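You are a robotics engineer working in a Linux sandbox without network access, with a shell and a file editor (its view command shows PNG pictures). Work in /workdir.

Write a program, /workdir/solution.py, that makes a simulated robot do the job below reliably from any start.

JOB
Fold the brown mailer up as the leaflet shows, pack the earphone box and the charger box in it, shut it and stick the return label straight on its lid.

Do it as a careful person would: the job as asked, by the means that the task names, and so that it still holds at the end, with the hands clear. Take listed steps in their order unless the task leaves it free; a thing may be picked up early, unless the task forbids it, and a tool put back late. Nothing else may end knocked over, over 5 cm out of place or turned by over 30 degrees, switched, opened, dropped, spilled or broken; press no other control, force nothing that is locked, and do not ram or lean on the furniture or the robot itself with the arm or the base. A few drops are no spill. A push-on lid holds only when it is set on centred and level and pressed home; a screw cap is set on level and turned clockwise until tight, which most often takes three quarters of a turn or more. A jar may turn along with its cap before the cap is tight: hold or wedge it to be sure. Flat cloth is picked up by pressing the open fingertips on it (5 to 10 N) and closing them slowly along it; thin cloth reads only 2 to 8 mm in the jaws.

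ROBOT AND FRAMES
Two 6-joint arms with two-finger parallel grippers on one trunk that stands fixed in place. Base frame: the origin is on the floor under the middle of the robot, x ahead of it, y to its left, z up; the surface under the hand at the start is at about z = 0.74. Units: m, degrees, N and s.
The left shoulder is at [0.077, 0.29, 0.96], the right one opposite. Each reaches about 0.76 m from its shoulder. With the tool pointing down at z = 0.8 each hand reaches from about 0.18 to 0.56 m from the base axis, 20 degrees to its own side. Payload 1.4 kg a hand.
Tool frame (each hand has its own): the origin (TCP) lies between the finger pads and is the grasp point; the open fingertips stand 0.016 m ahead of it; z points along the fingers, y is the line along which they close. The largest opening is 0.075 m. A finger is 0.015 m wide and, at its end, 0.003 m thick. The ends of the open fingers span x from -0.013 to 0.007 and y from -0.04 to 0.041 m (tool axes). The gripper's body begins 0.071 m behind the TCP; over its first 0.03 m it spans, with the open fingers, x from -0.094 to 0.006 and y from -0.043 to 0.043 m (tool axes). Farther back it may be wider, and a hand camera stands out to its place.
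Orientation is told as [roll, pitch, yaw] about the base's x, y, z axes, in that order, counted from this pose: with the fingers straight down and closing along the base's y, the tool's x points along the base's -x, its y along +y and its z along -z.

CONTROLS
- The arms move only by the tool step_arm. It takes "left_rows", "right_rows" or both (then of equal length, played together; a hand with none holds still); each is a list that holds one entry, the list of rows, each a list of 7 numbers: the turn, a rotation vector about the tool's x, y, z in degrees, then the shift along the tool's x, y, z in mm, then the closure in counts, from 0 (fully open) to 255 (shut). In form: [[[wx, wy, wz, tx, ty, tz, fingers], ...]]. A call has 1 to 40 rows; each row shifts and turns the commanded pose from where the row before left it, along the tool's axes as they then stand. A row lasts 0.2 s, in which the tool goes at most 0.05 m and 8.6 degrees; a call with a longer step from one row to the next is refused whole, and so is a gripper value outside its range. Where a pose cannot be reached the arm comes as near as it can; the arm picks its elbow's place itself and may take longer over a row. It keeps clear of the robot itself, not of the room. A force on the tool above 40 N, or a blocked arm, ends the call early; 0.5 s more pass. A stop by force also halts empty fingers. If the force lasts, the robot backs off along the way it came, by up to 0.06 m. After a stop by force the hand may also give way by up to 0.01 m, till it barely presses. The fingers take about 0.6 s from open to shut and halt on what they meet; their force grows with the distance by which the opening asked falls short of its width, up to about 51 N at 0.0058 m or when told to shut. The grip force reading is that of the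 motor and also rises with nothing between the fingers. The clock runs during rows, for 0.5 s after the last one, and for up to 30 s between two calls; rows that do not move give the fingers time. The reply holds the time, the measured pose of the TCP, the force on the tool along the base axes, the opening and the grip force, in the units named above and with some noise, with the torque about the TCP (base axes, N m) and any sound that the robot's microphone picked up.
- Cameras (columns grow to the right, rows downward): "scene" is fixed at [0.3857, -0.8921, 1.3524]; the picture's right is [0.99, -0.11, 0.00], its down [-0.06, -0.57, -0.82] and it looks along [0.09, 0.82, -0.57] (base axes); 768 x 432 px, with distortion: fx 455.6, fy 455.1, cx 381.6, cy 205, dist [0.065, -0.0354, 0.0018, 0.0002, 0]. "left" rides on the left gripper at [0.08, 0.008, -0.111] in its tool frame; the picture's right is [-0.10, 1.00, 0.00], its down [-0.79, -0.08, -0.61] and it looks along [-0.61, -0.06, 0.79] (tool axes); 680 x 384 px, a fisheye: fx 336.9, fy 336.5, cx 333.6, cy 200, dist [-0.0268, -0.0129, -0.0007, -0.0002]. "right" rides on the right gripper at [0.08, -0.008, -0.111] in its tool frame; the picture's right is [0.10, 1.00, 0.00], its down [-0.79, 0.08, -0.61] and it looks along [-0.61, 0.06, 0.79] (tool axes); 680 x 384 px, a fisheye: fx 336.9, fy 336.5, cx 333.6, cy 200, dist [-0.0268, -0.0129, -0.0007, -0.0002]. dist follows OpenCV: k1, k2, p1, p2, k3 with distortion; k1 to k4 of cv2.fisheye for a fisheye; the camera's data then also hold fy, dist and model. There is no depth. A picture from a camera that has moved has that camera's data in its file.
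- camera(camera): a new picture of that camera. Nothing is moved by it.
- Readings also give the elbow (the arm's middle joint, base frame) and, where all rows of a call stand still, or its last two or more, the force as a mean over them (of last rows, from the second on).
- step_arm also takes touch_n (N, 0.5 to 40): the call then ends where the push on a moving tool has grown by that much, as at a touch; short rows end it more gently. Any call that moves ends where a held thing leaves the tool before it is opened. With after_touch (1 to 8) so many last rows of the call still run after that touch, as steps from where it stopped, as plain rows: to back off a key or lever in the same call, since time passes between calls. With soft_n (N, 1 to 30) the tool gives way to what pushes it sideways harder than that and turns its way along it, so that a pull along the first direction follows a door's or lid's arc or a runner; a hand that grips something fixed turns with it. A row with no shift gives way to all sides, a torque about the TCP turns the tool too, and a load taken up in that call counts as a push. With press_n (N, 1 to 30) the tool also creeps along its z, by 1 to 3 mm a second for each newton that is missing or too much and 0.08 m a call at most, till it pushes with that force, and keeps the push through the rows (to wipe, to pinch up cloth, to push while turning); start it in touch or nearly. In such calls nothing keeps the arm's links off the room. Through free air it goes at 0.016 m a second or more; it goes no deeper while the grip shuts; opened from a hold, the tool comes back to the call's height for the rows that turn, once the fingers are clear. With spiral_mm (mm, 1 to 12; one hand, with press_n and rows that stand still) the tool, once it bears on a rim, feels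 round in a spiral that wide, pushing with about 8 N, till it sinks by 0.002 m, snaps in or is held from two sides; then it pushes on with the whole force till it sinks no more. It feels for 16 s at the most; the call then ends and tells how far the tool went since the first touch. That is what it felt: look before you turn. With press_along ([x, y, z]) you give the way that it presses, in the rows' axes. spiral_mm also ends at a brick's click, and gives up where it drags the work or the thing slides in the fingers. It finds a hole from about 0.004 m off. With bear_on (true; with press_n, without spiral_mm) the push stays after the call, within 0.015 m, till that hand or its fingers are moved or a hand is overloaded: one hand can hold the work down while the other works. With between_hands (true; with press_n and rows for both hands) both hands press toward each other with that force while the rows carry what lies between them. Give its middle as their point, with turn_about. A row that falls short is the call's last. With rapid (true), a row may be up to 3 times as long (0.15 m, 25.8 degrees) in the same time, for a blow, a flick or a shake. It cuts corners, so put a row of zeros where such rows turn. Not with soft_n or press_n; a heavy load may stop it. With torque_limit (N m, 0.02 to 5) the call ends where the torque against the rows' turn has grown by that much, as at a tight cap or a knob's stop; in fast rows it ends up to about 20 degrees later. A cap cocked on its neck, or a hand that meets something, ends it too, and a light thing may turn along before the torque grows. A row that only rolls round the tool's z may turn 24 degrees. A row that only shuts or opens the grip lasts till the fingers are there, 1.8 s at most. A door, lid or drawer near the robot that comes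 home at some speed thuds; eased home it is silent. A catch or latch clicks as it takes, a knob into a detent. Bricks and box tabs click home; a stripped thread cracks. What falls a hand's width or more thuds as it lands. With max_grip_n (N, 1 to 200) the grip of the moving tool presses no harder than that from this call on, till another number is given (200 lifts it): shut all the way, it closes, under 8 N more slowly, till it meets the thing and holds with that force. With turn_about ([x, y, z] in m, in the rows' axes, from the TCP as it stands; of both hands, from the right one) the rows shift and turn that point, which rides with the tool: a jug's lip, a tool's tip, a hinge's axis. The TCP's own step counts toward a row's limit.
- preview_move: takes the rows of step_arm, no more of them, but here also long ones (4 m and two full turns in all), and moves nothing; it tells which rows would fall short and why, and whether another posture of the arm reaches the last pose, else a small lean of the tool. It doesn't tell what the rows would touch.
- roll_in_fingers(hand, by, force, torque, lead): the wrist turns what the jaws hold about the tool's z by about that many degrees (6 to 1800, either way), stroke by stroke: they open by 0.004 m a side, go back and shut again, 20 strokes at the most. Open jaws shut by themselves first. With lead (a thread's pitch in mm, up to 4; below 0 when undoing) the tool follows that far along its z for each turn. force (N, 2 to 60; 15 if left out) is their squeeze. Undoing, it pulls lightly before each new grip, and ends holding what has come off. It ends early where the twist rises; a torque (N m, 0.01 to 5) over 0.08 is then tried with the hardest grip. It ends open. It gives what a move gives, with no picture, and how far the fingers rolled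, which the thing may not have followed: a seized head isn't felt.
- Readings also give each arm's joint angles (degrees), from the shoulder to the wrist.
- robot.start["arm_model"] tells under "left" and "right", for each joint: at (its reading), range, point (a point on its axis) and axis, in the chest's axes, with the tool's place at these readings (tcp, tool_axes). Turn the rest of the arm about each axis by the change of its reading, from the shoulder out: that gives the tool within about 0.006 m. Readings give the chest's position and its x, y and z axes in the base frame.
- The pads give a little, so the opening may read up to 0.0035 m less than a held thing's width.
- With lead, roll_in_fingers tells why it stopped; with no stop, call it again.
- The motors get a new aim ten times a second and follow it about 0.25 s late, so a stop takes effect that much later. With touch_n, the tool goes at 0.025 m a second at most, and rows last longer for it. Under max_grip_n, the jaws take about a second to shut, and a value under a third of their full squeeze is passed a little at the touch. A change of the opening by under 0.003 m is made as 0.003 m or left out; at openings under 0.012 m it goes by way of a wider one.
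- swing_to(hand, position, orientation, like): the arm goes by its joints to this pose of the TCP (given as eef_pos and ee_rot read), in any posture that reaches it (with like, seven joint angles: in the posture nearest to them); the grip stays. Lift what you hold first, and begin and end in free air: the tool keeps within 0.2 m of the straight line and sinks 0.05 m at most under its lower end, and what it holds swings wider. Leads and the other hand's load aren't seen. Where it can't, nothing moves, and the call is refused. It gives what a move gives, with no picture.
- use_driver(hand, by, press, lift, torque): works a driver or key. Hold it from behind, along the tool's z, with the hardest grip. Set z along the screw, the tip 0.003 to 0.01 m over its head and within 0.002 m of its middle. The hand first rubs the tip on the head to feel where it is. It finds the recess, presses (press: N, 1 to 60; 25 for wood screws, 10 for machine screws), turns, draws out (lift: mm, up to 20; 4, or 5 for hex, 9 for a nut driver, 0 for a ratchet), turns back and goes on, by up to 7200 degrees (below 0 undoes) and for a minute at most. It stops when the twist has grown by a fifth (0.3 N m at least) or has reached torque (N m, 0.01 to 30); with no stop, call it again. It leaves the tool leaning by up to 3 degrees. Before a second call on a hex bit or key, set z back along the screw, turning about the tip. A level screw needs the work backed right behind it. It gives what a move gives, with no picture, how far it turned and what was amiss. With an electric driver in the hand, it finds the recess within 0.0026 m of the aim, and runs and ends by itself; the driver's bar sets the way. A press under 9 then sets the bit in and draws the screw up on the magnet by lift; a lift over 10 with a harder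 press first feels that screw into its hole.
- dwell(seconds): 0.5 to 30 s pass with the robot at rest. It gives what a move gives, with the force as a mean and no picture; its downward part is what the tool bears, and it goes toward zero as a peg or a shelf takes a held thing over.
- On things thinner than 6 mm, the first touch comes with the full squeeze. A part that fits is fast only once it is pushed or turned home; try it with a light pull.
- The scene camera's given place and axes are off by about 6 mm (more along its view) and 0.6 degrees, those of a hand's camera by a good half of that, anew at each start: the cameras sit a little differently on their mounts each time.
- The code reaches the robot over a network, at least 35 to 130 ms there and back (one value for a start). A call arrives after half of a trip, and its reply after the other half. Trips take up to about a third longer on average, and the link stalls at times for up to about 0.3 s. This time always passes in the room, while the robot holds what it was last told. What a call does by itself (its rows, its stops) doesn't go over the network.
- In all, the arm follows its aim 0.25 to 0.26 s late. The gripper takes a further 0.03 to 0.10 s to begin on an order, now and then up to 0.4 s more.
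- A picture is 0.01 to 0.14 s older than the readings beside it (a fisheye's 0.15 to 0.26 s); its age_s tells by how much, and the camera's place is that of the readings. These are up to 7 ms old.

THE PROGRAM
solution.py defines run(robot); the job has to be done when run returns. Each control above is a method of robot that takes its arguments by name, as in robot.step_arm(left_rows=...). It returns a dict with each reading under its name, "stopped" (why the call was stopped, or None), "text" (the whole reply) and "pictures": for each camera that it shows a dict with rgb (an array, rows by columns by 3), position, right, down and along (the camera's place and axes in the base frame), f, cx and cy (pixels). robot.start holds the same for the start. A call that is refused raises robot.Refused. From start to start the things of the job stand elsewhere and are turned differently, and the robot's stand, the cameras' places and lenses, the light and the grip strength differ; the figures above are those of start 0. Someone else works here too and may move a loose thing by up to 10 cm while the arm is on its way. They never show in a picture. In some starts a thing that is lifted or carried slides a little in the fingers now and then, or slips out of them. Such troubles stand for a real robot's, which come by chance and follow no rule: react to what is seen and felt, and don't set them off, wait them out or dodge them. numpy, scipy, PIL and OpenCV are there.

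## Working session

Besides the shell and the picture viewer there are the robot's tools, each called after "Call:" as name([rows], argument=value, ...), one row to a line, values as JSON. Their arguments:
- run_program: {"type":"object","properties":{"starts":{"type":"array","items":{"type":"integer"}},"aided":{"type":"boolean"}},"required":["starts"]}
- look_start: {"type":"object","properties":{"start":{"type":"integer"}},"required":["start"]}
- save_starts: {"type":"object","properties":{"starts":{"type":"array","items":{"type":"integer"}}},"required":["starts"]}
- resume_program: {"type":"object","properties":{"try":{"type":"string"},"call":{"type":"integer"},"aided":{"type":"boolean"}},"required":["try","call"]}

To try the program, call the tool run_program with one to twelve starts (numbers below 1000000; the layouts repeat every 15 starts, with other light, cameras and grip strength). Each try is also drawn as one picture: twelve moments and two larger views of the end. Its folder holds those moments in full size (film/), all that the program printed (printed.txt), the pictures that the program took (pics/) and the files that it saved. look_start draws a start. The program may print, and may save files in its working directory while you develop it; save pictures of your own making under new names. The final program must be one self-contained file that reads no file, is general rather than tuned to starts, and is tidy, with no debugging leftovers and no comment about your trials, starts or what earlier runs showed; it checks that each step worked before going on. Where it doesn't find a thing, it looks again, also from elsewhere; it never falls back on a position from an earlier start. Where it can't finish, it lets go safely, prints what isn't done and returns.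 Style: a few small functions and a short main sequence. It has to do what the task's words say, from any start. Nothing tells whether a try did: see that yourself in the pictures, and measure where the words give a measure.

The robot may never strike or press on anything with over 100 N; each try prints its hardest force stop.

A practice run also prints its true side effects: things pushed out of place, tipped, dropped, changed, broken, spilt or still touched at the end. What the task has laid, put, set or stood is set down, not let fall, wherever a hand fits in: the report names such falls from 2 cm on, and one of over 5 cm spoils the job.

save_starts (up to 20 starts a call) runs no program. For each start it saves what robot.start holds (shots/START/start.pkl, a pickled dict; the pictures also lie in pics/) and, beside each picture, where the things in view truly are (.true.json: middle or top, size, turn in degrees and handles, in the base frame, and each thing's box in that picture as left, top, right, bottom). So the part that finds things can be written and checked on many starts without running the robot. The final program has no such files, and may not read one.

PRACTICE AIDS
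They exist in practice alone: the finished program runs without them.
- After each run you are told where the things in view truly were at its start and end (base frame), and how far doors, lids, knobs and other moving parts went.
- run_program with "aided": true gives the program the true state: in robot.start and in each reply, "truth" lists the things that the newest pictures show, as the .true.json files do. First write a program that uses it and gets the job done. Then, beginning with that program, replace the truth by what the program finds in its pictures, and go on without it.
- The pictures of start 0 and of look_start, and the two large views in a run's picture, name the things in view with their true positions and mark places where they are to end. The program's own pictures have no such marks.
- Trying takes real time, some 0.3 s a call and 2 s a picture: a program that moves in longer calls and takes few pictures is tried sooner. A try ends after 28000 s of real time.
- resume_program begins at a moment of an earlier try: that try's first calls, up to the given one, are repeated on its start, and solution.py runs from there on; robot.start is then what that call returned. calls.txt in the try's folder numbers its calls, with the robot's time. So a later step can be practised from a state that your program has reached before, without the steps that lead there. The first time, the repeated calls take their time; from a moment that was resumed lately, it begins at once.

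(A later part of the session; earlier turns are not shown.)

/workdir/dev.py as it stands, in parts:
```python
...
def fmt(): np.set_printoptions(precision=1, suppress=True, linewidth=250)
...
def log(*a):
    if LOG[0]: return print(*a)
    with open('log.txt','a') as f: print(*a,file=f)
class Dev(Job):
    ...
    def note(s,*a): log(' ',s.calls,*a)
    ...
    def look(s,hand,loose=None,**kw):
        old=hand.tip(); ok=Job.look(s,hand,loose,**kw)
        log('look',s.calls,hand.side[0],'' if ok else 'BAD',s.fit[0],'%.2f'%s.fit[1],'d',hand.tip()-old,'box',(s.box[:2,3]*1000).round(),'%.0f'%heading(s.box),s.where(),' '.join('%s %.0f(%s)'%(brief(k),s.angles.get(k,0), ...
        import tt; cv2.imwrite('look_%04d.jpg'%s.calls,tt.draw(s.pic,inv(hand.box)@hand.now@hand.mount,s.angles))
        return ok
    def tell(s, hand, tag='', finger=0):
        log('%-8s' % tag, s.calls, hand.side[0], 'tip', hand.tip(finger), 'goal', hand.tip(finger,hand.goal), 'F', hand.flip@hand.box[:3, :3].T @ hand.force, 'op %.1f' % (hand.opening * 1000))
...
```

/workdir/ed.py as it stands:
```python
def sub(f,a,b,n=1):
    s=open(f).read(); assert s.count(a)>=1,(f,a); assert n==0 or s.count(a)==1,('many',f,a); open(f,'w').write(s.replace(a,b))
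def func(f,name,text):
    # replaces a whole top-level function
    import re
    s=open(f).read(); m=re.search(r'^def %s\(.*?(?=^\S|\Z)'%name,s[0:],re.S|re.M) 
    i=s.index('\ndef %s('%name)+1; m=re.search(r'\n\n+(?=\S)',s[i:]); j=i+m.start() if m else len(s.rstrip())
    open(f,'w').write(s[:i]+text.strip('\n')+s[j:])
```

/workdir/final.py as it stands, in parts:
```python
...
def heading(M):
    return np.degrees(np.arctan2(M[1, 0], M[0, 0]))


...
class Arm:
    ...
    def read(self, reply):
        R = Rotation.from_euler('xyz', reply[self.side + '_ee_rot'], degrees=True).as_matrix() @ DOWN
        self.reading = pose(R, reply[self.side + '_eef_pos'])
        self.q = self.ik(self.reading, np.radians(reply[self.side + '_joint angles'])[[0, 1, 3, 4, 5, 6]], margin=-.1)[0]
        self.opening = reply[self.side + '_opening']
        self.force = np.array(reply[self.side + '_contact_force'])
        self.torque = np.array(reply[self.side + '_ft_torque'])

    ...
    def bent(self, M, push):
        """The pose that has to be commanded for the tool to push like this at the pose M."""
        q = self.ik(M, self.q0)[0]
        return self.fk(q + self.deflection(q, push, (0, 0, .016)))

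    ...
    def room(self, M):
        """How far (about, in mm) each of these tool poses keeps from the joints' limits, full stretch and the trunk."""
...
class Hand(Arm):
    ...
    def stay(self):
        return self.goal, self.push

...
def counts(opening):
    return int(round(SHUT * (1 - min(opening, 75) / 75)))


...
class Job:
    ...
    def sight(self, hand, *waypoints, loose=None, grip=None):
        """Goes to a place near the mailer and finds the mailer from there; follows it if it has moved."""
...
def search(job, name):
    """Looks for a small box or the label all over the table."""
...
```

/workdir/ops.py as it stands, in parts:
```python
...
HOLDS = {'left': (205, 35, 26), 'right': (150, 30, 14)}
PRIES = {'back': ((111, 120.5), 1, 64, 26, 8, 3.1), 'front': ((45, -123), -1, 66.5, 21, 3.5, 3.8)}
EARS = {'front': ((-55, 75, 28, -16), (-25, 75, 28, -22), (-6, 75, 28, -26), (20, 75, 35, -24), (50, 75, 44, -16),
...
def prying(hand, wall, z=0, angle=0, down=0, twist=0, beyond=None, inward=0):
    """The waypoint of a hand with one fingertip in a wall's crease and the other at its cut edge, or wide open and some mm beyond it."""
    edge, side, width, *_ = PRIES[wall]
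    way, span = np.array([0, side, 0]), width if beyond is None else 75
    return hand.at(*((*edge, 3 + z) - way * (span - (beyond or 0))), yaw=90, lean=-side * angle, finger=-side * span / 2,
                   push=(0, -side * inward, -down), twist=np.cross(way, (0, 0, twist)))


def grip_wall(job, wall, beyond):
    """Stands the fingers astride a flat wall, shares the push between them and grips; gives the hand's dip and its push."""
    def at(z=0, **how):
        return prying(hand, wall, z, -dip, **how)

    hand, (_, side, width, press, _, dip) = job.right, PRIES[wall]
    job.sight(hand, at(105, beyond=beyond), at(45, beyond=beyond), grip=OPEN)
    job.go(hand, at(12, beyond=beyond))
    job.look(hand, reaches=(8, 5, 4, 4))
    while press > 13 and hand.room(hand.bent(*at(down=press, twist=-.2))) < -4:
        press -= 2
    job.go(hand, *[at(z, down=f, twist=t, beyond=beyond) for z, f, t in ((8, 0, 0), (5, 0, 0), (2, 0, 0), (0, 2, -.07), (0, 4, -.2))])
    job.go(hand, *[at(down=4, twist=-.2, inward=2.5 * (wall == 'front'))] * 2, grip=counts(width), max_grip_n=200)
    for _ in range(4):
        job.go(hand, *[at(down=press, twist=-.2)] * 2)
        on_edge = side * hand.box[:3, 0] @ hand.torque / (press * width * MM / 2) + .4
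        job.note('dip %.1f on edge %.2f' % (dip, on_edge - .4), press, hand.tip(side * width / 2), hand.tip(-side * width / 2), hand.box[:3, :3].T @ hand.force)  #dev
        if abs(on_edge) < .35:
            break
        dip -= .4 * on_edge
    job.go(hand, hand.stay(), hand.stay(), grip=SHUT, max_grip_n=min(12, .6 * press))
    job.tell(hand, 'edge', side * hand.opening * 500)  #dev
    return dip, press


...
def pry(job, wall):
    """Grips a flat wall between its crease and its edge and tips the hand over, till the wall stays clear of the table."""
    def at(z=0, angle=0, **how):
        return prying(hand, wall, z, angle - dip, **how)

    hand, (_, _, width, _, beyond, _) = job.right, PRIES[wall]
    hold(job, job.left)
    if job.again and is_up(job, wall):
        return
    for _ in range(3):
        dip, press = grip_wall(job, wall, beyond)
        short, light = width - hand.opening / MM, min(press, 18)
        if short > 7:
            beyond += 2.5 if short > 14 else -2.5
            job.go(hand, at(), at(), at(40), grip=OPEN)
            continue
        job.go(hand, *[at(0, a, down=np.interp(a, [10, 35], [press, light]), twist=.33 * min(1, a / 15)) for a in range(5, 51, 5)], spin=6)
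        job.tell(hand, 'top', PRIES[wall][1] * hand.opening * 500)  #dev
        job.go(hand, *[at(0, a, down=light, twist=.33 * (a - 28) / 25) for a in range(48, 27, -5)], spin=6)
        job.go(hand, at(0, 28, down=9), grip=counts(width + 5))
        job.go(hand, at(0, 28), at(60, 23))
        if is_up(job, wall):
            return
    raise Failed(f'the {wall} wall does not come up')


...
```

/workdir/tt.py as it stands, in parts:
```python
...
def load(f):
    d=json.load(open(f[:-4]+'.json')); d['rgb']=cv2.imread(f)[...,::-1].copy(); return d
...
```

```bash
cd /workdir && cat > /tmp/pr2.py <<'E'
import glob,re
rows=[]
for d in sorted(glob.glob('/workdir/runs/08[0-9]_*')+glob.glob('/workdir/runs/090_*')):
    try: L=open(d+'/log.txt').read().split('\n')
    except OSError: continue
    for i,l in enumerate(L):
        if l.startswith('edge') and L[i+1].startswith('top') and ' dip ' in L[i-1]:
            e=re.findall(r'\[([^\]]*)\]',l); tip=[float(v) for v in e[0].split()]; F=[float(v) for v in e[2].split()]
            m=re.search(r'dip (\S+) on edge (\S+) (\d+)',L[i-1])
            if not m: continue
            op=float(l.split()[-1]); top=float(L[i+1].split()[-1])
            res=re.search(r'(front|back) (-?\d+)',L[i+2])
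            rows.append((tip[1]>0,int(m[3]),d[-13:],m[1],m[2],tip[1],tip[2],F[2],op,top,res and res[2]))
for r in sorted(rows):
    if not r[0] or r[9]<50: print('back' if r[0] else 'front',*r[1:])
print(sum(r[0] for r in rows))
E
python3 /tmp/pr2.py
```

```text
front 13 /080_start223 3.3 -0.95 -123.2 -1.3 13.8 62.6 62.4 19
front 13 /081_start222 3.1 -0.97 -123.0 -2.2 13.1 62.3 62.2 16
front 13 /081_start238 3.1 -0.76 -123.7 -0.8 13.4 64.6 31.9 -1
front 13 /081_start238 3.2 -0.44 -123.3 -0.7 10.9 62.4 62.4 19
front 13 /082_start234 2.8 -0.58 -123.1 -0.7 13.2 64.9 41.4 6
front 13 /082_start234 3.1 -0.58 -123.0 -0.5 12.8 62.4 62.4 24
front 13 085_start1002 3.4 -0.14 -122.1 -1.8 11.1 61.4 61.4 20
front 13 085_start1003 3.2 -0.49 -123.4 -1.0 12.1 62.5 62.2 21
front 13 085_start1014 3.0 -0.69 -123.3 -1.6 13.0 62.6 62.6 19
front 13 089_start1017 3.0 -0.65 -122.4 -1.6 9.4 63.6 63.3 20
front 13 089_start1018 3.2 -0.81 -123.5 -1.6 12.3 62.4 62.2 19
front 13 089_start1029 3.3 -0.69 -122.1 -1.5 12.8 59.6 59.4 16
front 13 089_start1029 3.4 -0.51 -122.3 -1.6 13.6 59.6 31.7 -0
front 13 090_start1032 2.8 -0.02 -122.3 -1.3 11.2 61.3 61.0 19
front 13 090_start1032 3.0 -0.16 -122.9 -1.4 12.5 64.1 37.5 -0
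front 13 090_start1032 3.4 -0.35 -122.5 -2.1 13.1 60.2 31.9 1
front 13 090_start1033 2.9 -0.69 -123.8 -0.0 9.7 64.0 35.5 0
front 13 090_start1033 3.2 -0.46 -123.3 -0.3 8.3 61.6 30.4 -0
front 13 090_start1033 3.2 -0.70 -123.6 0.3 8.2 61.2 30.0 -0
front 13 090_start1033 3.3 -0.72 -123.3 -0.5 9.7 62.0 33.1 1
front 13 090_start1033 3.4 -0.33 -123.3 -0.2 10.2 61.6 20.3 0
front 13 090_start1044 3.2 0.37 -122.9 -1.2 16.2 62.3 61.9 21
front 19 /084_start308 3.3 -0.46 -124.2 -1.0 20.6 64.8 63.5 21
front 19 090_start1043 3.9 -0.52 -124.9 -1.9 23.9 59.7 59.3 16
front 21 /080_start224 3.8 -0.64 -125.9 -3.7 15.8 61.9 61.2 18
front 21 /080_start232 4.3 -0.72 -125.8 -3.3 17.8 67.3 44.3 12
front 21 /081_start220 3.7 0.12 -127.3 -1.9 19.2 60.2 59.7 15
front 21 /081_start221 4.4 -0.75 -123.9 -3.8 15.7 64.4 33.5 2
front 21 /081_start221 4.4 -0.93 -124.4 -3.6 17.3 64.7 63.2 18
front 21 /082_start236 4.4 -0.83 -124.6 -3.9 15.8 65.0 62.7 19
front 21 /082_start243 3.4 -0.36 -124.6 -1.5 18.7 61.6 61.4 17
front 21 /082_start247 4.3 -0.84 -125.6 -3.9 16.1 66.4 62.9 19
front 21 /082_start247 4.4 -0.84 -125.8 -3.8 15.5 65.8 32.2 2
front 21 /083_start300 3.8 -0.69 -130.2 -3.4 18.9 67.3 25.6 2
front 21 /083_start300 3.8 -0.70 -128.9 -4.6 18.8 66.9 63.5 20
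front 21 /083_start300 4.3 -0.77 -128.4 -3.4 16.2 65.0 27.6 1
front 21 /083_start301 4.3 -0.86 -124.8 -3.8 17.0 64.1 42.3 8
front 21 /083_start301 4.4 -0.79 -124.8 -3.2 15.2 63.1 62.4 22
front 21 /083_start302 4.3 -0.75 -125.9 -5.3 15.8 64.6 63.0 20
front 21 /083_start304 4.4 -0.86 -125.2 -4.6 14.1 65.4 63.1 18
front 21 /084_start306 3.1 -0.27 -126.5 -1.6 22.9 63.8 62.8 20
front 21 /084_start319 3.8 -0.72 -125.2 -4.5 12.9 65.2 63.3 21
front 21 085_start1000 3.8 -0.52 -130.7 -2.5 19.0 66.1 29.4 0
front 21 085_start1000 4.3 -0.72 -126.3 -3.1 15.0 65.1 63.0 18
front 21 085_start1001 4.4 -0.85 -124.9 -3.3 17.4 64.8 63.0 19
front 21 085_start1008 4.3 -0.76 -126.6 -3.8 15.9 64.6 63.1 16
front 21 085_start1009 4.3 -0.80 -125.5 -5.0 15.1 66.1 62.9 17
front 21 085_start1012 4.4 -0.90 -125.8 -4.1 17.3 65.5 62.5 18
front 21 088_start1026 4.0 -0.37 -126.8 -2.0 21.8 59.8 59.5 15
front 21 089_start1015 4.3 -0.86 -126.7 -4.1 15.9 64.4 62.9 18
front 21 089_start1016 4.5 -0.87 -124.7 -4.0 16.7 65.5 63.2 20
front 21 089_start1023 3.4 0.03 -127.2 -2.2 21.7 61.1 60.7 16
front 21 089_start1024 4.3 -0.79 -126.4 -4.6 15.8 65.9 37.7 3
front 21 089_start1024 4.3 -0.80 -125.6 -4.3 16.7 66.2 42.9 8
front 21 089_start1024 4.4 -0.77 -124.8 -4.1 15.6 64.4 62.2 25
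front 21 089_start1027 4.4 -0.87 -125.4 -4.1 16.1 64.3 62.9 18
front 21 089_start1041 4.0 -0.09 -127.1 -2.2 20.2 60.2 59.8 15
front 21 090_start1034 3.8 -0.62 -125.8 -4.3 17.1 64.0 62.1 21
front 21 090_start1035 3.8 -0.52 -129.0 -3.7 17.0 67.6 26.0 0
front 21 090_start1035 4.4 -0.76 -126.9 -4.9 15.6 66.4 63.4 20
front 21 090_start1036 4.4 -0.82 -124.9 -4.4 14.9 64.2 62.9 18
front 21 090_start1037 4.3 -0.83 -125.4 -4.8 14.5 66.2 35.5 8
front 21 090_start1037 4.4 -0.87 -124.8 -4.6 14.4 65.0 62.6 23
front 21 090_start1038 3.8 -0.43 -131.1 -2.7 19.7 68.2 29.1 1
front 21 090_start1038 3.8 -0.71 -127.9 -2.3 21.7 66.9 27.2 1
front 21 090_start1038 4.4 -0.83 -125.9 -2.7 19.4 66.6 62.7 18
front 21 090_start1056 3.9 0.19 -126.0 -1.2 20.6 60.6 60.5 16
back 26 /081_start220 3.1 -0.73 120.2 -4.0 20.1 62.6 43.7 3
back 26 /083_start302 3.2 -0.96 120.1 -4.6 22.8 59.2 33.4 1
back 26 /083_start304 2.8 -0.55 120.7 -4.9 20.1 62.3 38.8 2
back 26 /083_start304 3.1 -0.39 120.5 -5.0 20.6 61.9 31.2 0
back 26 /084_start305 3.1 -0.95 120.3 -3.5 23.3 60.7 31.2 1
back 26 085_start1001 3.1 -0.29 121.6 -2.8 23.4 61.2 25.0 1
back 26 085_start1008 3.1 -0.50 121.1 -3.7 23.4 59.3 40.1 7
back 26 089_start1015 3.1 -0.47 120.4 -3.9 21.7 61.5 3.8 2
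back 26 090_start1033 3.1 -0.74 120.1 -2.3 23.2 60.8 17.2 -0
back 26 090_start1035 3.3 -0.43 120.5 -4.6 23.3 59.2 33.6 1
back 26 090_start1038 3.2 -0.38 120.5 -3.5 24.3 63.0 33.6 4
58
```

```bash
cd /workdir && cat > /tmp/e.py <<'E'
from ed import *
sub('ops.py',"'front': ((45, -123), -1, 66.5, 21, 3.5, 3.8)}","'front': ((45, -123), -1, 62.5, 21, 4, 3.8)}")
func('ops.py','grip_wall','''def grip_wall(job, wall, beyond, inward):
    """Stands the fingers astride a flat wall, shares the push between them and grips; gives the hand's dip and its push."""
    def at(z=0, **how):
        return prying(hand, wall, z, -dip, **how)

    hand, (_, side, width, press, _, dip) = job.right, PRIES[wall]
    job.sight(hand, at(105, beyond=beyond), at(45, beyond=beyond), grip=OPEN)
    job.go(hand, at(12, beyond=beyond))
    job.look(hand, reaches=(8, 5, 4, 4))
    while press > 17 and hand.room(hand.bent(*at(down=press, twist=-.2, inward=inward))) < -4:
        press -= 2
    job.go(hand, *[at(z, down=f, twist=t, beyond=beyond) for z, f, t in ((8, 0, 0), (5, 0, 0), (2, 0, 0), (0, 2, -.07), (0, 4, -.2))])
    job.go(hand, *[at(down=4, twist=-.2, inward=.7 * inward)] * 2, grip=counts(width), max_grip_n=200)
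    for _ in range(4):
        job.go(hand, *[at(down=press, twist=-.2, inward=inward)] * 2)
        on_edge = side * hand.box[:3, 0] @ hand.torque / (press * width * MM / 2) + .4 - inward / 40
        job.note('dip %.1f on edge %.2f' % (dip, on_edge - .4), press, hand.tip(side * width / 2), hand.tip(-side * width / 2), hand.box[:3, :3].T @ hand.force)  #dev
        if abs(on_edge) < .35:
            break
        dip -= .4 * on_edge
    job.go(hand, hand.stay(), hand.stay(), grip=SHUT, max_grip_n=min(12, .6 * press + inward / 4))
    job.tell(hand, 'edge', side * hand.opening * 500)  #dev
    return dip, press
''')
sub('ops.py','''    for _ in range(3):
        dip, press = grip_wall(job, wall, beyond)
        short, light = width - hand.opening / MM, min(press, 18)
        if short > 7:
''','''    for inward in (5, 6, 4) if wall == 'front' else (0, 3, 5):
        dip, press = grip_wall(job, wall, beyond, inward)
        light, short = min(press, 18), width - hand.opening / MM
        if hand.opening < .058:
''')
sub('ops.py','''        job.go(hand, *[at(0, a, down=np.interp(a, [10, 35], [press, light]), twist=.33 * min(1, a / 15)) for a in range(5, 51, 5)], spin=6)
''','''        job.go(hand, *[at(0, a, down=np.interp(a, [10, 35], [press, light]), twist=.33 * min(1, a / 15), inward=np.interp(a, [20, 45], [inward, 0]))
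                       for a in range(5, 51, 5)], spin=6)
''')
sub('ops.py','''        light, short = min(press, 18), width - hand.opening / MM
        if hand.opening < .058:
            beyond += 2.5 if short > 14 else -2.5
''','''        light = min(press, 18)
        if hand.opening < .0575:
            beyond += 2.5 if hand.opening < .05 else -2.5
''')
E
PYTHONPATH=. python3 /tmp/e.py; cat > /tmp/a.py <<'E'
import sys,glob,pickle,re
sys.path.insert(0,'/workdir')
import dev; from dev import *
fmt()
for d in sorted(glob.glob('/workdir/runs/08[59]_*')+glob.glob('/workdir/runs/090_*')):
    L=open(d+'/log.txt').read()
    m=re.search(r'DONE crease the back wall.*resume at (\d+)',L)
    if not m: continue
    fs=sorted(glob.glob(d+'/state_*.pkl')); f=[f for f in fs if int(f[-8:-4])>=int(m[1])][0]
    s=pickle.load(open(f,'rb')); h=s.right
    if s.box[0,3]>.362: continue
    out=[]
    for p,i in ((13,0),(17,4),(17,5),(17,6),(19,5),(21,4),(21,5),(21,6),(21,7)):
        r=h.room(h.bent(*prying(h,'front',0,-3.8,down=p,twist=-.2,inward=i)))
        out.append('%d/%d: %.0f'%(p,i,r))
    print(d[-13:],(s.box[:2,3]*1000).round(),round(heading(s.box)),out)
E
python3 /tmp/a.py; cat stub.py
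```

```text
085_start1002 [ 341. -183.] -91 ['13/0: -7', '17/4: 12', '17/5: 18', '17/6: 24', '19/5: 15', '21/4: 6', '21/5: 12', '21/6: 18', '21/7: 25']
085_start1003 [ 337. -201.] -90 ['13/0: -7', '17/4: 13', '17/5: 20', '17/6: 27', '19/5: 17', '21/4: 7', '21/5: 14', '21/6: 20', '21/7: 27']
085_start1014 [ 339. -180.] -91 ['13/0: -12', '17/4: 6', '17/5: 13', '17/6: 19', '19/5: 10', '21/4: 0', '21/5: 7', '21/6: 13', '21/7: 19']
089_start1015 [ 360. -220.] -90 ['13/0: 13', '17/4: 34', '17/5: 41', '17/6: 47', '19/5: 38', '21/4: 27', '21/5: 34', '21/6: 41', '21/7: 47']
089_start1017 [ 340. -202.] -91 ['13/0: -10', '17/4: 10', '17/5: 17', '17/6: 24', '19/5: 14', '21/4: 4', '21/5: 10', '21/6: 17', '21/7: 24']
089_start1018 [ 338. -202.] -90 ['13/0: -6', '17/4: 14', '17/5: 21', '17/6: 28', '19/5: 18', '21/4: 8', '21/5: 14', '21/6: 21', '21/7: 28']
089_start1029 [ 339. -201.] -90 ['13/0: -14', '17/4: 6', '17/5: 13', '17/6: 20', '19/5: 10', '21/4: -0', '21/5: 6', '21/6: 13', '21/7: 20']
089_start1041 [ 360. -220.] -90 ['13/0: 13', '17/4: 34', '17/5: 42', '17/6: 47', '19/5: 38', '21/4: 27', '21/5: 34', '21/6: 42', '21/7: 47']
090_start1032 [ 340. -202.] -91 ['13/0: -9', '17/4: 11', '17/5: 17', '17/6: 24', '19/5: 14', '21/4: 4', '21/5: 11', '21/6: 17', '21/7: 24']
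090_start1033 [ 337. -199.] -91 ['13/0: -8', '17/4: 12', '17/5: 19', '17/6: 25', '19/5: 16', '21/4: 6', '21/5: 12', '21/6: 19', '21/7: 26']
090_start1043 [ 358. -182.] -90 ['13/0: 3', '17/4: 22', '17/5: 29', '17/6: 35', '19/5: 25', '21/4: 15', '21/5: 22', '21/6: 29', '21/7: 35']
090_start1044 [ 339. -201.] -91 ['13/0: -14', '17/4: 6', '17/5: 12', '17/6: 19', '19/5: 9', '21/4: -1', '21/5: 6', '21/6: 12', '21/7: 19']
import os; os.environ['OMP_NUM_THREADS']=os.environ['OPENBLAS_NUM_THREADS']='1'
import sys; sys.path.insert(0,'/workdir')
import dev
def run(robot): dev.steps(dev.begin(robot),None,tries=3)
```

```bash
cd /workdir && sed "s/,None,/,'crease the front wall',/" stub.py > solution.py && cat solution.py
```

```text
import os; os.environ['OMP_NUM_THREADS']=os.environ['OPENBLAS_NUM_THREADS']='1'
import sys; sys.path.insert(0,'/workdir')
import dev
def run(robot): dev.steps(dev.begin(robot),'crease the front wall',tries=3)
```

Call:
run_program(starts=[1033,1032,1038,1035,1024,1017], aided=true)

```text
start 1033: the program ran to its end; ended at 215 s after 152 calls; force stops 0; side effects: return box left inner is still touched; picture: runs/091_start1033/film.png
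truly, at the start (base frame, m): brown mailer middle [0.267, -0.1, 0.741], turned -60.0 degrees; earphone box middle [0.33, 0.166, 0.749], turned 152.0 degrees; brown mailer inside top [0.27, -0.098, 0.743], turned -60.0 degrees; charger box middle [0.274, 0.266, 0.75], turned 148.0 degrees; return label middle [0.49, 0.195, 0.815], turned -73.0 degrees; brown mailer back wall middle [0.345, -0.055, 0.741], turned to -0.0 degrees (shut 90.0, open 0.0); brown mailer left outer wall middle [0.204, 0.011, 0.741], turned to -0.0 degrees (shut 90.0, open 0.0); brown mailer left back ear middle [0.287, 0.044, 0.741], turned to 0.0 degrees (shut 90.0, open 0.0); brown mailer front wall middle [0.189, -0.144, 0.741], turned to 0.0 degrees (shut 90.0, open 0.0); brown mailer left wall top middle [0.186, 0.043, 0.741], turned to 0.0 degrees (shut 90.0, open 0.0); brown mailer left front ear middle [0.133, -0.043, 0.741], turned to -0.0 degrees (shut 90.0, open 0.0); brown mailer right outer wall middle [0.329, -0.21, 0.741], turned to -0.0 degrees (shut 90.0, open 0.0); brown mailer lid middle [0.422, -0.011, 0.741], turned to -0.0 degrees (shut 90.0, open 0.0); brown mailer right back ear middle [0.401, -0.156, 0.741], turned to 0.0 degrees (shut 90.0, open 0.0); brown mailer left inner wall middle [0.168, 0.074, 0.741], turned to 0.0 degrees (shut 90.0, open 0.0); brown mailer left lid wing middle [0.369, 0.081, 0.741], turned to 0.0 degrees (shut 90.0, open 0.0)
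truly, at the end (base frame, m): brown mailer middle [0.343, -0.198, 0.742], turned -91.0 degrees; earphone box middle [0.383, 0.28, 0.749], turned -180.0 degrees; brown mailer inside top [0.347, -0.198, 0.743], turned -91.0 degrees; return label middle [0.49, 0.195, 0.815], turned -73.0 degrees; brown mailer left inner wall middle [0.346, 0.002, 0.741], turned to 0.5 degrees (shut 90.0, open 0.0); brown mailer left wall top middle [0.345, -0.035, 0.741], turned to -0.4 degrees (shut 90.0, open 0.0); brown mailer left outer wall middle [0.345, -0.071, 0.741], turned to -0.0 degrees (shut 90.0, open 0.0); brown mailer left front ear middle [0.257, -0.082, 0.751], turned to 0.1 degrees (shut 90.0, open 0.0); brown mailer right outer wall middle [0.341, -0.325, 0.742], turned to 0.1 degrees (shut 90.0, open 0.0); brown mailer left back ear middle [0.432, -0.085, 0.75], turned to 0.2 degrees (shut 90.0, open 0.0); brown mailer right wall top middle [0.34, -0.362, 0.742], turned to 0.2 degrees (shut 90.0, open 0.0); brown mailer right back ear middle [0.429, -0.315, 0.75], turned to 1.3 degrees (shut 90.0, open 0.0); brown mailer right inner wall middle [0.34, -0.398, 0.742], turned to 0.1 degrees (shut 90.0, open 0.0); brown mailer right front ear middle [0.254, -0.312, 0.751], turned to 0.0 degrees (shut 90.0, open 0.0); brown mailer back wall middle [0.432, -0.2, 0.75], turned to 15.0 degrees (shut 90.0, open 0.0); brown mailer front wall middle [0.255, -0.197, 0.751], turned to 16.5 degrees (shut 90.0, open 0.0)
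truly, parts that move: brown mailer back wall turns from 90 (shut) to 0 (open) degrees: -0 at the start, -0 to 47.5 on the way, 15 at the end; brown mailer left outer wall turns from 90 (shut) to 0 (open) degrees: -0 at the start, -0.1 to -0 on the way, -0 at the end; brown mailer left back ear turns from 90 (shut) to 0 (open) degrees: 0 at the start, 0 to 0.2 on the way, 0.2 at the end; brown mailer front wall turns from 90 (shut) to 0 (open) degrees: 0 at the start, 0 to 49.2 on the way, 16.5 at the end; brown mailer left wall top turns from 90 (shut) to 0 (open) degrees: 0 at the start, -0.4 to 0.4 on the way, -0.4 at the end; brown mailer left front ear turns from 90 (shut) to 0 (open) degrees: -0 at the start, -0 to 0.1 on the way, 0.1 at the end; brown mailer right outer wall turns from 90 (shut) to 0 (open) degrees: -0 at the start, -0 to 0.1 on the way, 0.1 at the end; brown mailer lid turns from 90 (shut) to 0 (open) degrees: -0 at the start, -0 to -0 on the way, 0 at the end

start 1032: the program ran to its end; ended at 218 s after 156 calls; force stops 0; side effects: return box left inner is still touched; picture: runs/091_start1032/film.png
truly, at the start (base frame, m): brown mailer middle [0.357, -0.269, 0.741], turned -105.0 degrees; earphone box middle [0.309, 0.036, 0.749], turned -179.0 degrees; brown mailer inside top [0.361, -0.27, 0.743], turned -105.0 degrees; charger box middle [0.291, 0.173, 0.75], turned 126.0 degrees; return label middle [0.413, 0.158, 0.815], turned -84.0 degrees; brown mailer front wall middle [0.27, -0.246, 0.741], turned to 0.0 degrees (shut 90.0, open 0.0); brown mailer left front ear middle [0.301, -0.135, 0.741], turned to -0.0 degrees (shut 90.0, open 0.0); brown mailer left outer wall middle [0.39, -0.147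, 0.741], turned to -0.0 degrees (shut 90.0, open 0.0); brown mailer left wall top middle [0.399, -0.111, 0.741], turned to 0.0 degrees (shut 90.0, open 0.0); brown mailer back wall middle [0.444, -0.293, 0.741], turned to -0.0 degrees (shut 90.0, open 0.0); brown mailer left inner wall middle [0.409, -0.076, 0.741], turned to 0.0 degrees (shut 90.0, open 0.0); brown mailer left back ear middle [0.472, -0.181, 0.741], turned to 0.0 degrees (shut 90.0, open 0.0); brown mailer right front ear middle [0.241, -0.358, 0.741], turned to -0.0 degrees (shut 90.0, open 0.0); brown mailer right outer wall middle [0.324, -0.392, 0.741], turned to -0.0 degrees (shut 90.0, open 0.0); label feeder middle [0.453, 0.162, 0.777], turned -84.0 degrees; brown mailer right back ear middle [0.413, -0.403, 0.741], turned to 0.0 degrees (shut 90.0, open 0.0)
truly, at the end (base frame, m): brown mailer middle [0.335, -0.196, 0.742], turned -90.0 degrees; earphone box middle [0.245, 0.109, 0.749], turned 101.0 degrees; brown mailer inside top [0.339, -0.196, 0.743], turned -90.0 degrees; charger box middle [0.291, 0.173, 0.75], turned 126.0 degrees; return label middle [0.413, 0.158, 0.815], turned -84.0 degrees; brown mailer left inner wall middle [0.334, 0.004, 0.741], turned to 0.5 degrees (shut 90.0, open 0.0); brown mailer left wall top middle [0.335, -0.032, 0.741], turned to -0.5 degrees (shut 90.0, open 0.0); brown mailer left outer wall middle [0.335, -0.069, 0.742], turned to -0.0 degrees (shut 90.0, open 0.0); brown mailer left front ear middle [0.248, -0.081, 0.751], turned to 0.1 degrees (shut 90.0, open 0.0); brown mailer right outer wall middle [0.336, -0.323, 0.742], turned to 0.0 degrees (shut 90.0, open 0.0); brown mailer left back ear middle [0.422, -0.08, 0.75], turned to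 0.0 degrees (shut 90.0, open 0.0); brown mailer right wall top middle [0.336, -0.36, 0.742], turned to 0.1 degrees (shut 90.0, open 0.0); brown mailer right front ear middle [0.249, -0.311, 0.751], turned to 0.1 degrees (shut 90.0, open 0.0); brown mailer right back ear middle [0.423, -0.31, 0.751], turned to 1.1 degrees (shut 90.0, open 0.0); brown mailer right inner wall middle [0.336, -0.396, 0.742], turned to 0.1 degrees (shut 90.0, open 0.0); label feeder middle [0.453, 0.162, 0.777], turned -84.0 degrees
truly, parts that move: brown mailer front wall turns from 90 (shut) to 0 (open) degrees: 0 at the start, 0 to 49.1 on the way, 17.5 at the end; brown mailer left front ear turns from 90 (shut) to 0 (open) degrees: -0 at the start, -0 to 0.1 on the way, 0.1 at the end; brown mailer left outer wall turns from 90 (shut) to 0 (open) degrees: -0 at the start, -0.3 to 0.1 on the way, -0 at the end; brown mailer left wall top turns from 90 (shut) to 0 (open) degrees: 0 at the start, -0.5 to 0 on the way, -0.5 at the end; brown mailer back wall turns from 90 (shut) to 0 (open) degrees: -0 at the start, -0 to 48 on the way, 15.9 at the end; brown mailer left inner wall turns from 90 (shut) to 0 (open) degrees: 0 at the start, 0 to 0.6 on the way, 0.5 at the end; brown mailer left back ear turns from 90 (shut) to 0 (open) degrees: 0 at the start, 0 to 0.1 on the way, 0 at the end; brown mailer right front ear turns from 90 (shut) to 0 (open) degrees: -0 at the start, -0 to 0.1 on the way, 0.1 at the end

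start 1038: the program ran to its end; ended at 307 s after 205 calls; force stops 0; side effects: return box left inner is still touched; picture: runs/091_start1038/film.png
truly, at the start (base frame, m): brown mailer middle [0.429, -0.144, 0.741], turned -165.0 degrees; earphone box middle [0.317, 0.134, 0.749], turned 61.0 degrees; brown mailer inside top [0.43, -0.148, 0.743], turned -165.0 degrees; charger box middle [0.433, 0.066, 0.75], turned 119.0 degrees; return label middle [0.537, 0.072, 0.815], turned -86.0 degrees; brown mailer right outer wall middle [0.306, -0.177, 0.741], turned to -0.0 degrees (shut 90.0, open 0.0); brown mailer right back ear middle [0.341, -0.259, 0.741], turned to 0.0 degrees (shut 90.0, open 0.0); brown mailer right wall top middle [0.271, -0.186, 0.741], turned to -0.0 degrees (shut 90.0, open 0.0); brown mailer right inner wall middle [0.236, -0.195, 0.741], turned to -0.0 degrees (shut 90.0, open 0.0); brown mailer right front ear middle [0.295, -0.088, 0.741], turned to -0.0 degrees (shut 90.0, open 0.0); brown mailer back wall middle [0.452, -0.231, 0.741], turned to -0.0 degrees (shut 90.0, open 0.0); brown mailer front wall middle [0.406, -0.058, 0.741], turned to 0.0 degrees (shut 90.0, open 0.0); brown mailer right lid wing middle [0.372, -0.344, 0.741], turned to 0.0 degrees (shut 90.0, open 0.0); brown mailer lid middle [0.475, -0.317, 0.741], turned to -0.0 degrees (shut 90.0, open 0.0); brown mailer left back ear middle [0.563, -0.2, 0.741], turned to 0.0 degrees (shut 90.0, open 0.0); brown mailer left outer wall middle [0.552, -0.112, 0.741], turned to -0.0 degrees (shut 90.0, open 0.0)
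truly, at the end (base frame, m): brown mailer middle [0.385, -0.252, 0.742], turned -101.0 degrees; earphone box middle [0.337, 0.207, 0.749], turned -20.0 degrees; brown mailer inside top [0.388, -0.252, 0.743], turned -101.0 degrees; charger box middle [0.496, 0.183, 0.75], turned 122.0 degrees; return label middle [0.537, 0.072, 0.815], turned -86.0 degrees; brown mailer left inner wall middle [0.421, -0.055, 0.741], turned to 0.5 degrees (shut 90.0, open 0.0); brown mailer left wall top middle [0.415, -0.09, 0.741], turned to -0.4 degrees (shut 90.0, open 0.0); brown mailer left outer wall middle [0.408, -0.127, 0.742], turned to -0.0 degrees (shut 90.0, open 0.0); brown mailer right outer wall middle [0.361, -0.376, 0.742], turned to 0.2 degrees (shut 90.0, open 0.0); brown mailer left front ear middle [0.32, -0.122, 0.752], turned to 0.2 degrees (shut 90.0, open 0.0); brown mailer right wall top middle [0.354, -0.413, 0.742], turned to 0.2 degrees (shut 90.0, open 0.0); brown mailer left back ear middle [0.492, -0.154, 0.75], turned to 0.1 degrees (shut 90.0, open 0.0); brown mailer right back ear middle [0.449, -0.381, 0.75], turned to 0.2 degrees (shut 90.0, open 0.0); brown mailer right inner wall middle [0.348, -0.448, 0.742], turned to 0.0 degrees (shut 90.0, open 0.0); brown mailer right front ear middle [0.278, -0.349, 0.752], turned to 0.2 degrees (shut 90.0, open 0.0); brown mailer back wall middle [0.472, -0.268, 0.75], turned to 15.5 degrees (shut 90.0, open 0.0)
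truly, parts that move: brown mailer right outer wall turns from 90 (shut) to 0 (open) degrees: -0 at the start, -0 to 0.2 on the way, 0.2 at the end; brown mailer right back ear turns from 90 (shut) to 0 (open) degrees: 0 at the start, -0.1 to 8.3 on the way, 0.2 at the end; brown mailer right wall top turns from 90 (shut) to 0 (open) degrees: -0 at the start, -0 to 0.2 on the way, 0.2 at the end; brown mailer right inner wall turns from 90 (shut) to 0 (open) degrees: -0 at the start, -0 to -0 on the way, 0 at the end; brown mailer right front ear turns from 90 (shut) to 0 (open) degrees: -0 at the start, -0 to 0.2 on the way, 0.2 at the end; brown mailer back wall turns from 90 (shut) to 0 (open) degrees: -0 at the start, -0 to 47.3 on the way, 15.5 at the end; brown mailer front wall turns from 90 (shut) to 0 (open) degrees: 0 at the start, -0.1 to 49.8 on the way, 18.6 at the end; brown mailer right lid wing turns from 90 (shut) to 0 (open) degrees: 0 at the start, -0.1 to 0.2 on the way, -0 at the end

start 1035: the program ran to its end; ended at 240 s after 166 calls; force stops 0; side effects: return box left inner is still touched; picture: runs/091_start1035/film.png
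truly, at the start (base frame, m): brown mailer middle [0.408, -0.189, 0.741], turned -163.0 degrees; earphone box middle [0.379, 0.149, 0.749], turned -128.0 degrees; brown mailer inside top [0.41, -0.192, 0.743], turned -163.0 degrees; charger box middle [0.389, 0.008, 0.75], turned 146.0 degrees; return label middle [0.587, 0.131, 0.815], turned -89.0 degrees; brown mailer right outer wall middle [0.287, -0.226, 0.741], turned to -0.0 degrees (shut 90.0, open 0.0); brown mailer right wall top middle [0.252, -0.236, 0.741], turned to -0.0 degrees (shut 90.0, open 0.0); brown mailer right front ear middle [0.273, -0.137, 0.741], turned to -0.0 degrees (shut 90.0, open 0.0); brown mailer right back ear middle [0.324, -0.307, 0.741], turned to 0.0 degrees (shut 90.0, open 0.0); brown mailer front wall middle [0.382, -0.103, 0.741], turned to 0.0 degrees (shut 90.0, open 0.0); brown mailer back wall middle [0.435, -0.275, 0.741], turned to -0.0 degrees (shut 90.0, open 0.0); brown mailer right inner wall middle [0.217, -0.247, 0.741], turned to -0.0 degrees (shut 90.0, open 0.0); brown mailer right lid wing middle [0.358, -0.39, 0.741], turned to 0.0 degrees (shut 90.0, open 0.0); brown mailer lid middle [0.46, -0.359, 0.741], turned to -0.0 degrees (shut 90.0, open 0.0); brown mailer left outer wall middle [0.53, -0.152, 0.741], turned to -0.0 degrees (shut 90.0, open 0.0); brown mailer left front ear middle [0.493, -0.07, 0.741], turned to -0.0 degrees (shut 90.0, open 0.0)
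truly, at the end (base frame, m): brown mailer middle [0.373, -0.211, 0.742], turned -90.0 degrees; earphone box middle [0.335, 0.168, 0.749], turned -180.0 degrees; brown mailer inside top [0.377, -0.211, 0.743], turned -90.0 degrees; charger box middle [0.471, 0.17, 0.75], turned 161.0 degrees; return label middle [0.587, 0.131, 0.815], turned -89.0 degrees; brown mailer left inner wall middle [0.374, -0.011, 0.741], turned to 0.4 degrees (shut 90.0, open 0.0); brown mailer left wall top middle [0.373, -0.047, 0.741], turned to -0.4 degrees (shut 90.0, open 0.0); brown mailer left outer wall middle [0.373, -0.084, 0.742], turned to -0.0 degrees (shut 90.0, open 0.0); brown mailer right outer wall middle [0.372, -0.338, 0.742], turned to 0.3 degrees (shut 90.0, open 0.0); brown mailer left back ear middle [0.461, -0.096, 0.751], turned to 0.2 degrees (shut 90.0, open 0.0); brown mailer left front ear middle [0.286, -0.095, 0.752], turned to 0.2 degrees (shut 90.0, open 0.0); brown mailer right wall top middle [0.372, -0.375, 0.742], turned to 0.1 degrees (shut 90.0, open 0.0); brown mailer right back ear middle [0.46, -0.326, 0.751], turned to 0.4 degrees (shut 90.0, open 0.0); brown mailer right front ear middle [0.285, -0.325, 0.752], turned to 0.5 degrees (shut 90.0, open 0.0); brown mailer right inner wall middle [0.372, -0.411, 0.742], turned to 0.0 degrees (shut 90.0, open 0.0); brown mailer back wall middle [0.462, -0.211, 0.751], turned to 16.6 degrees (shut 90.0, open 0.0)
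truly, parts that move: brown mailer right outer wall turns from 90 (shut) to 0 (open) degrees: -0 at the start, -0 to 0.3 on the way, 0.3 at the end; brown mailer right wall top turns from 90 (shut) to 0 (open) degrees: -0 at the start, -0.1 to 0.1 on the way, 0.1 at the end; brown mailer right front ear turns from 90 (shut) to 0 (open) degrees: -0 at the start, -0 to 0.5 on the way, 0.5 at the end; brown mailer right back ear turns from 90 (shut) to 0 (open) degrees: 0 at the start, 0 to 5.9 on the way, 0.4 at the end; brown mailer front wall turns from 90 (shut) to 0 (open) degrees: 0 at the start, 0 to 48.9 on the way, 18.3 at the end; brown mailer back wall turns from 90 (shut) to 0 (open) degrees: -0 at the start, -0 to 48 on the way, 16.6 at the end; brown mailer right inner wall turns from 90 (shut) to 0 (open) degrees: -0 at the start, -0 to 0.1 on the way, 0 at the end; brown mailer right lid wing turns from 90 (shut) to 0 (open) degrees: 0 at the start, 0 to 0.2 on the way, 0.2 at the end

start 1024: the program ran to its end; ended at 176 s after 124 calls; force stops 0; side effects: return box left inner is still touched; picture: runs/091_start1024/film.png
truly, at the start (base frame, m): brown mailer middle [0.382, -0.039, 0.741], turned -83.0 degrees; earphone box middle [0.484, 0.298, 0.749], turned 139.0 degrees; brown mailer inside top [0.386, -0.039, 0.743], turned -83.0 degrees; charger box middle [0.584, 0.174, 0.75], turned -110.0 degrees; return label middle [0.66, 0.264, 0.815], turned -93.0 degrees; brown mailer left inner wall middle [0.359, 0.159, 0.741], turned to 0.0 degrees (shut 90.0, open 0.0); brown mailer front wall middle [0.293, -0.05, 0.741], turned to -0.0 degrees (shut 90.0, open 0.0); brown mailer left wall top middle [0.363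, 0.123, 0.741], turned to 0.0 degrees (shut 90.0, open 0.0); brown mailer left front ear middle [0.28, 0.065, 0.741], turned to -0.0 degrees (shut 90.0, open 0.0); brown mailer right front ear middle [0.307, -0.164, 0.741], turned to -0.0 degrees (shut 90.0, open 0.0); brown mailer left outer wall middle [0.367, 0.087, 0.741], turned to -0.0 degrees (shut 90.0, open 0.0); brown mailer right outer wall middle [0.396, -0.166, 0.741], turned to -0.0 degrees (shut 90.0, open 0.0); brown mailer left back ear middle [0.457, 0.085, 0.741], turned to 0.0 degrees (shut 90.0, open 0.0); brown mailer back wall middle [0.471, -0.029, 0.741], turned to -0.0 degrees (shut 90.0, open 0.0); brown mailer right wall top middle [0.4, -0.202, 0.741], turned to 0.0 degrees (shut 90.0, open 0.0); brown mailer left lid wing middle [0.547, 0.087, 0.741], turned to 0.0 degrees (shut 90.0, open 0.0)
truly, at the end (base frame, m): brown mailer middle [0.385, -0.179, 0.742], turned -89.0 degrees; earphone box middle [0.484, 0.298, 0.749], turned 139.0 degrees; brown mailer inside top [0.389, -0.179, 0.743], turned -89.0 degrees; charger box middle [0.584, 0.174, 0.75], turned -110.0 degrees; return label middle [0.66, 0.264, 0.815], turned -93.0 degrees; brown mailer left inner wall middle [0.383, 0.021, 0.741], turned to 0.5 degrees (shut 90.0, open 0.0); brown mailer left wall top middle [0.384, -0.015, 0.741], turned to -0.5 degrees (shut 90.0, open 0.0); brown mailer left outer wall middle [0.384, -0.052, 0.742], turned to -0.0 degrees (shut 90.0, open 0.0); brown mailer right outer wall middle [0.386, -0.306, 0.742], turned to 0.1 degrees (shut 90.0, open 0.0); brown mailer left front ear middle [0.297, -0.064, 0.751], turned to 0.0 degrees (shut 90.0, open 0.0); brown mailer right wall top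 middle [0.386, -0.343, 0.742], turned to 0.4 degrees (shut 90.0, open 0.0); brown mailer left back ear middle [0.471, -0.063, 0.75], turned to 0.0 degrees (shut 90.0, open 0.0); brown mailer right inner wall middle [0.387, -0.379, 0.742], turned to 0.0 degrees (shut 90.0, open 0.0); brown mailer right front ear middle [0.299, -0.295, 0.751], turned to 0.2 degrees (shut 90.0, open 0.0); brown mailer right back ear middle [0.473, -0.293, 0.751], turned to 1.3 degrees (shut 90.0, open 0.0); brown mailer front wall middle [0.297, -0.18, 0.752], turned to 17.7 degrees (shut 90.0, open 0.0)
truly, parts that move: brown mailer left inner wall turns from 90 (shut) to 0 (open) degrees: 0 at the start, 0 to 0.6 on the way, 0.5 at the end; brown mailer front wall turns from 90 (shut) to 0 (open) degrees: -0 at the start, -0.2 to 49.1 on the way, 17.7 at the end; brown mailer left wall top turns from 90 (shut) to 0 (open) degrees: 0 at the start, -0.5 to 0 on the way, -0.5 at the end; brown mailer left front ear turns from 90 (shut) to 0 (open) degrees: -0 at the start, -0 to -0 on the way, 0 at the end; brown mailer right front ear turns from 90 (shut) to 0 (open) degrees: -0 at the start, -0 to 0.2 on the way, 0.2 at the end; brown mailer left outer wall turns from 90 (shut) to 0 (open) degrees: -0 at the start, -0.6 to -0 on the way, -0 at the end; brown mailer right outer wall turns from 90 (shut) to 0 (open) degrees: -0 at the start, -0 to 0.1 on the way, 0.1 at the end; brown mailer left back ear turns from 90 (shut) to 0 (open) degrees: 0 at the start, 0 to 0 on the way, 0 at the end

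start 1017: the program ran to its end; ended at 209 s after 148 calls; force stops 0; side effects: return box left inner is still touched; picture: runs/091_start1017/film.png
truly, at the start (base frame, m): brown mailer middle [0.357, -0.269, 0.741], turned -105.0 degrees; earphone box middle [0.309, 0.036, 0.749], turned -179.0 degrees; brown mailer inside top [0.361, -0.27, 0.743], turned -105.0 degrees; charger box middle [0.291, 0.173, 0.75], turned 126.0 degrees; return label middle [0.413, 0.158, 0.815], turned -84.0 degrees; label feeder middle [0.453, 0.162, 0.777], turned -84.0 degrees; brown mailer left front ear middle [0.301, -0.135, 0.741], turned to -0.0 degrees (shut 90.0, open 0.0); brown mailer front wall middle [0.27, -0.246, 0.741], turned to 0.0 degrees (shut 90.0, open 0.0); brown mailer left inner wall middle [0.409, -0.076, 0.741], turned to 0.0 degrees (shut 90.0, open 0.0); brown mailer left outer wall middle [0.39, -0.147, 0.741], turned to -0.0 degrees (shut 90.0, open 0.0); brown mailer left wall top middle [0.399, -0.111, 0.741], turned to 0.0 degrees (shut 90.0, open 0.0); brown mailer right front ear middle [0.241, -0.358, 0.741], turned to -0.0 degrees (shut 90.0, open 0.0); brown mailer left back ear middle [0.472, -0.181, 0.741], turned to 0.0 degrees (shut 90.0, open 0.0); brown mailer back wall middle [0.444, -0.293, 0.741], turned to -0.0 degrees (shut 90.0, open 0.0); brown mailer right outer wall middle [0.324, -0.392, 0.741], turned to -0.0 degrees (shut 90.0, open 0.0); brown mailer right wall top middle [0.314, -0.428, 0.741], turned to -0.0 degrees (shut 90.0, open 0.0)
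truly, at the end (base frame, m): brown mailer middle [0.335, -0.194, 0.742], turned -90.0 degrees; earphone box middle [0.244, 0.109, 0.749], turned 101.0 degrees; brown mailer inside top [0.339, -0.194, 0.743], turned -90.0 degrees; charger box middle [0.291, 0.173, 0.75], turned 126.0 degrees; return label middle [0.413, 0.158, 0.815], turned -84.0 degrees; brown mailer left inner wall middle [0.334, 0.006, 0.741], turned to 0.5 degrees (shut 90.0, open 0.0); brown mailer left wall top middle [0.335, -0.03, 0.741], turned to -0.4 degrees (shut 90.0, open 0.0); brown mailer left outer wall middle [0.335, -0.067, 0.742], turned to -0.0 degrees (shut 90.0, open 0.0); brown mailer left front ear middle [0.247, -0.08, 0.75], turned to 0.0 degrees (shut 90.0, open 0.0); brown mailer right outer wall middle [0.336, -0.321, 0.742], turned to 0.2 degrees (shut 90.0, open 0.0); brown mailer left back ear middle [0.422, -0.079, 0.75], turned to 0.0 degrees (shut 90.0, open 0.0); brown mailer right wall top middle [0.336, -0.358, 0.742], turned to 0.1 degrees (shut 90.0, open 0.0); brown mailer right back ear middle [0.423, -0.309, 0.751], turned to 0.7 degrees (shut 90.0, open 0.0); brown mailer right front ear middle [0.249, -0.31, 0.75], turned to 0.3 degrees (shut 90.0, open 0.0); brown mailer right inner wall middle [0.336, -0.394, 0.742], turned to 0.2 degrees (shut 90.0, open 0.0); label feeder middle [0.453, 0.162, 0.777], turned -84.0 degrees
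truly, parts that move: brown mailer left front ear turns from 90 (shut) to 0 (open) degrees: -0 at the start, -0 to -0 on the way, 0 at the end; brown mailer front wall turns from 90 (shut) to 0 (open) degrees: 0 at the start, 0 to 49 on the way, 15.3 at the end; brown mailer left inner wall turns from 90 (shut) to 0 (open) degrees: 0 at the start, 0 to 0.7 on the way, 0.5 at the end; brown mailer left outer wall turns from 90 (shut) to 0 (open) degrees: -0 at the start, -1 to -0 on the way, -0 at the end; brown mailer left wall top turns from 90 (shut) to 0 (open) degrees: 0 at the start, -0.5 to 0.1 on the way, -0.4 at the end; brown mailer right front ear turns from 90 (shut) to 0 (open) degrees: -0 at the start, -0 to 0.3 on the way, 0.3 at the end; brown mailer left back ear turns from 90 (shut) to 0 (open) degrees: 0 at the start, 0 to 0 on the way, 0 at the end; brown mailer back wall turns from 90 (shut) to 0 (open) degrees: -0 at the start, -0 to 48.2 on the way, 15.9 at the end
```

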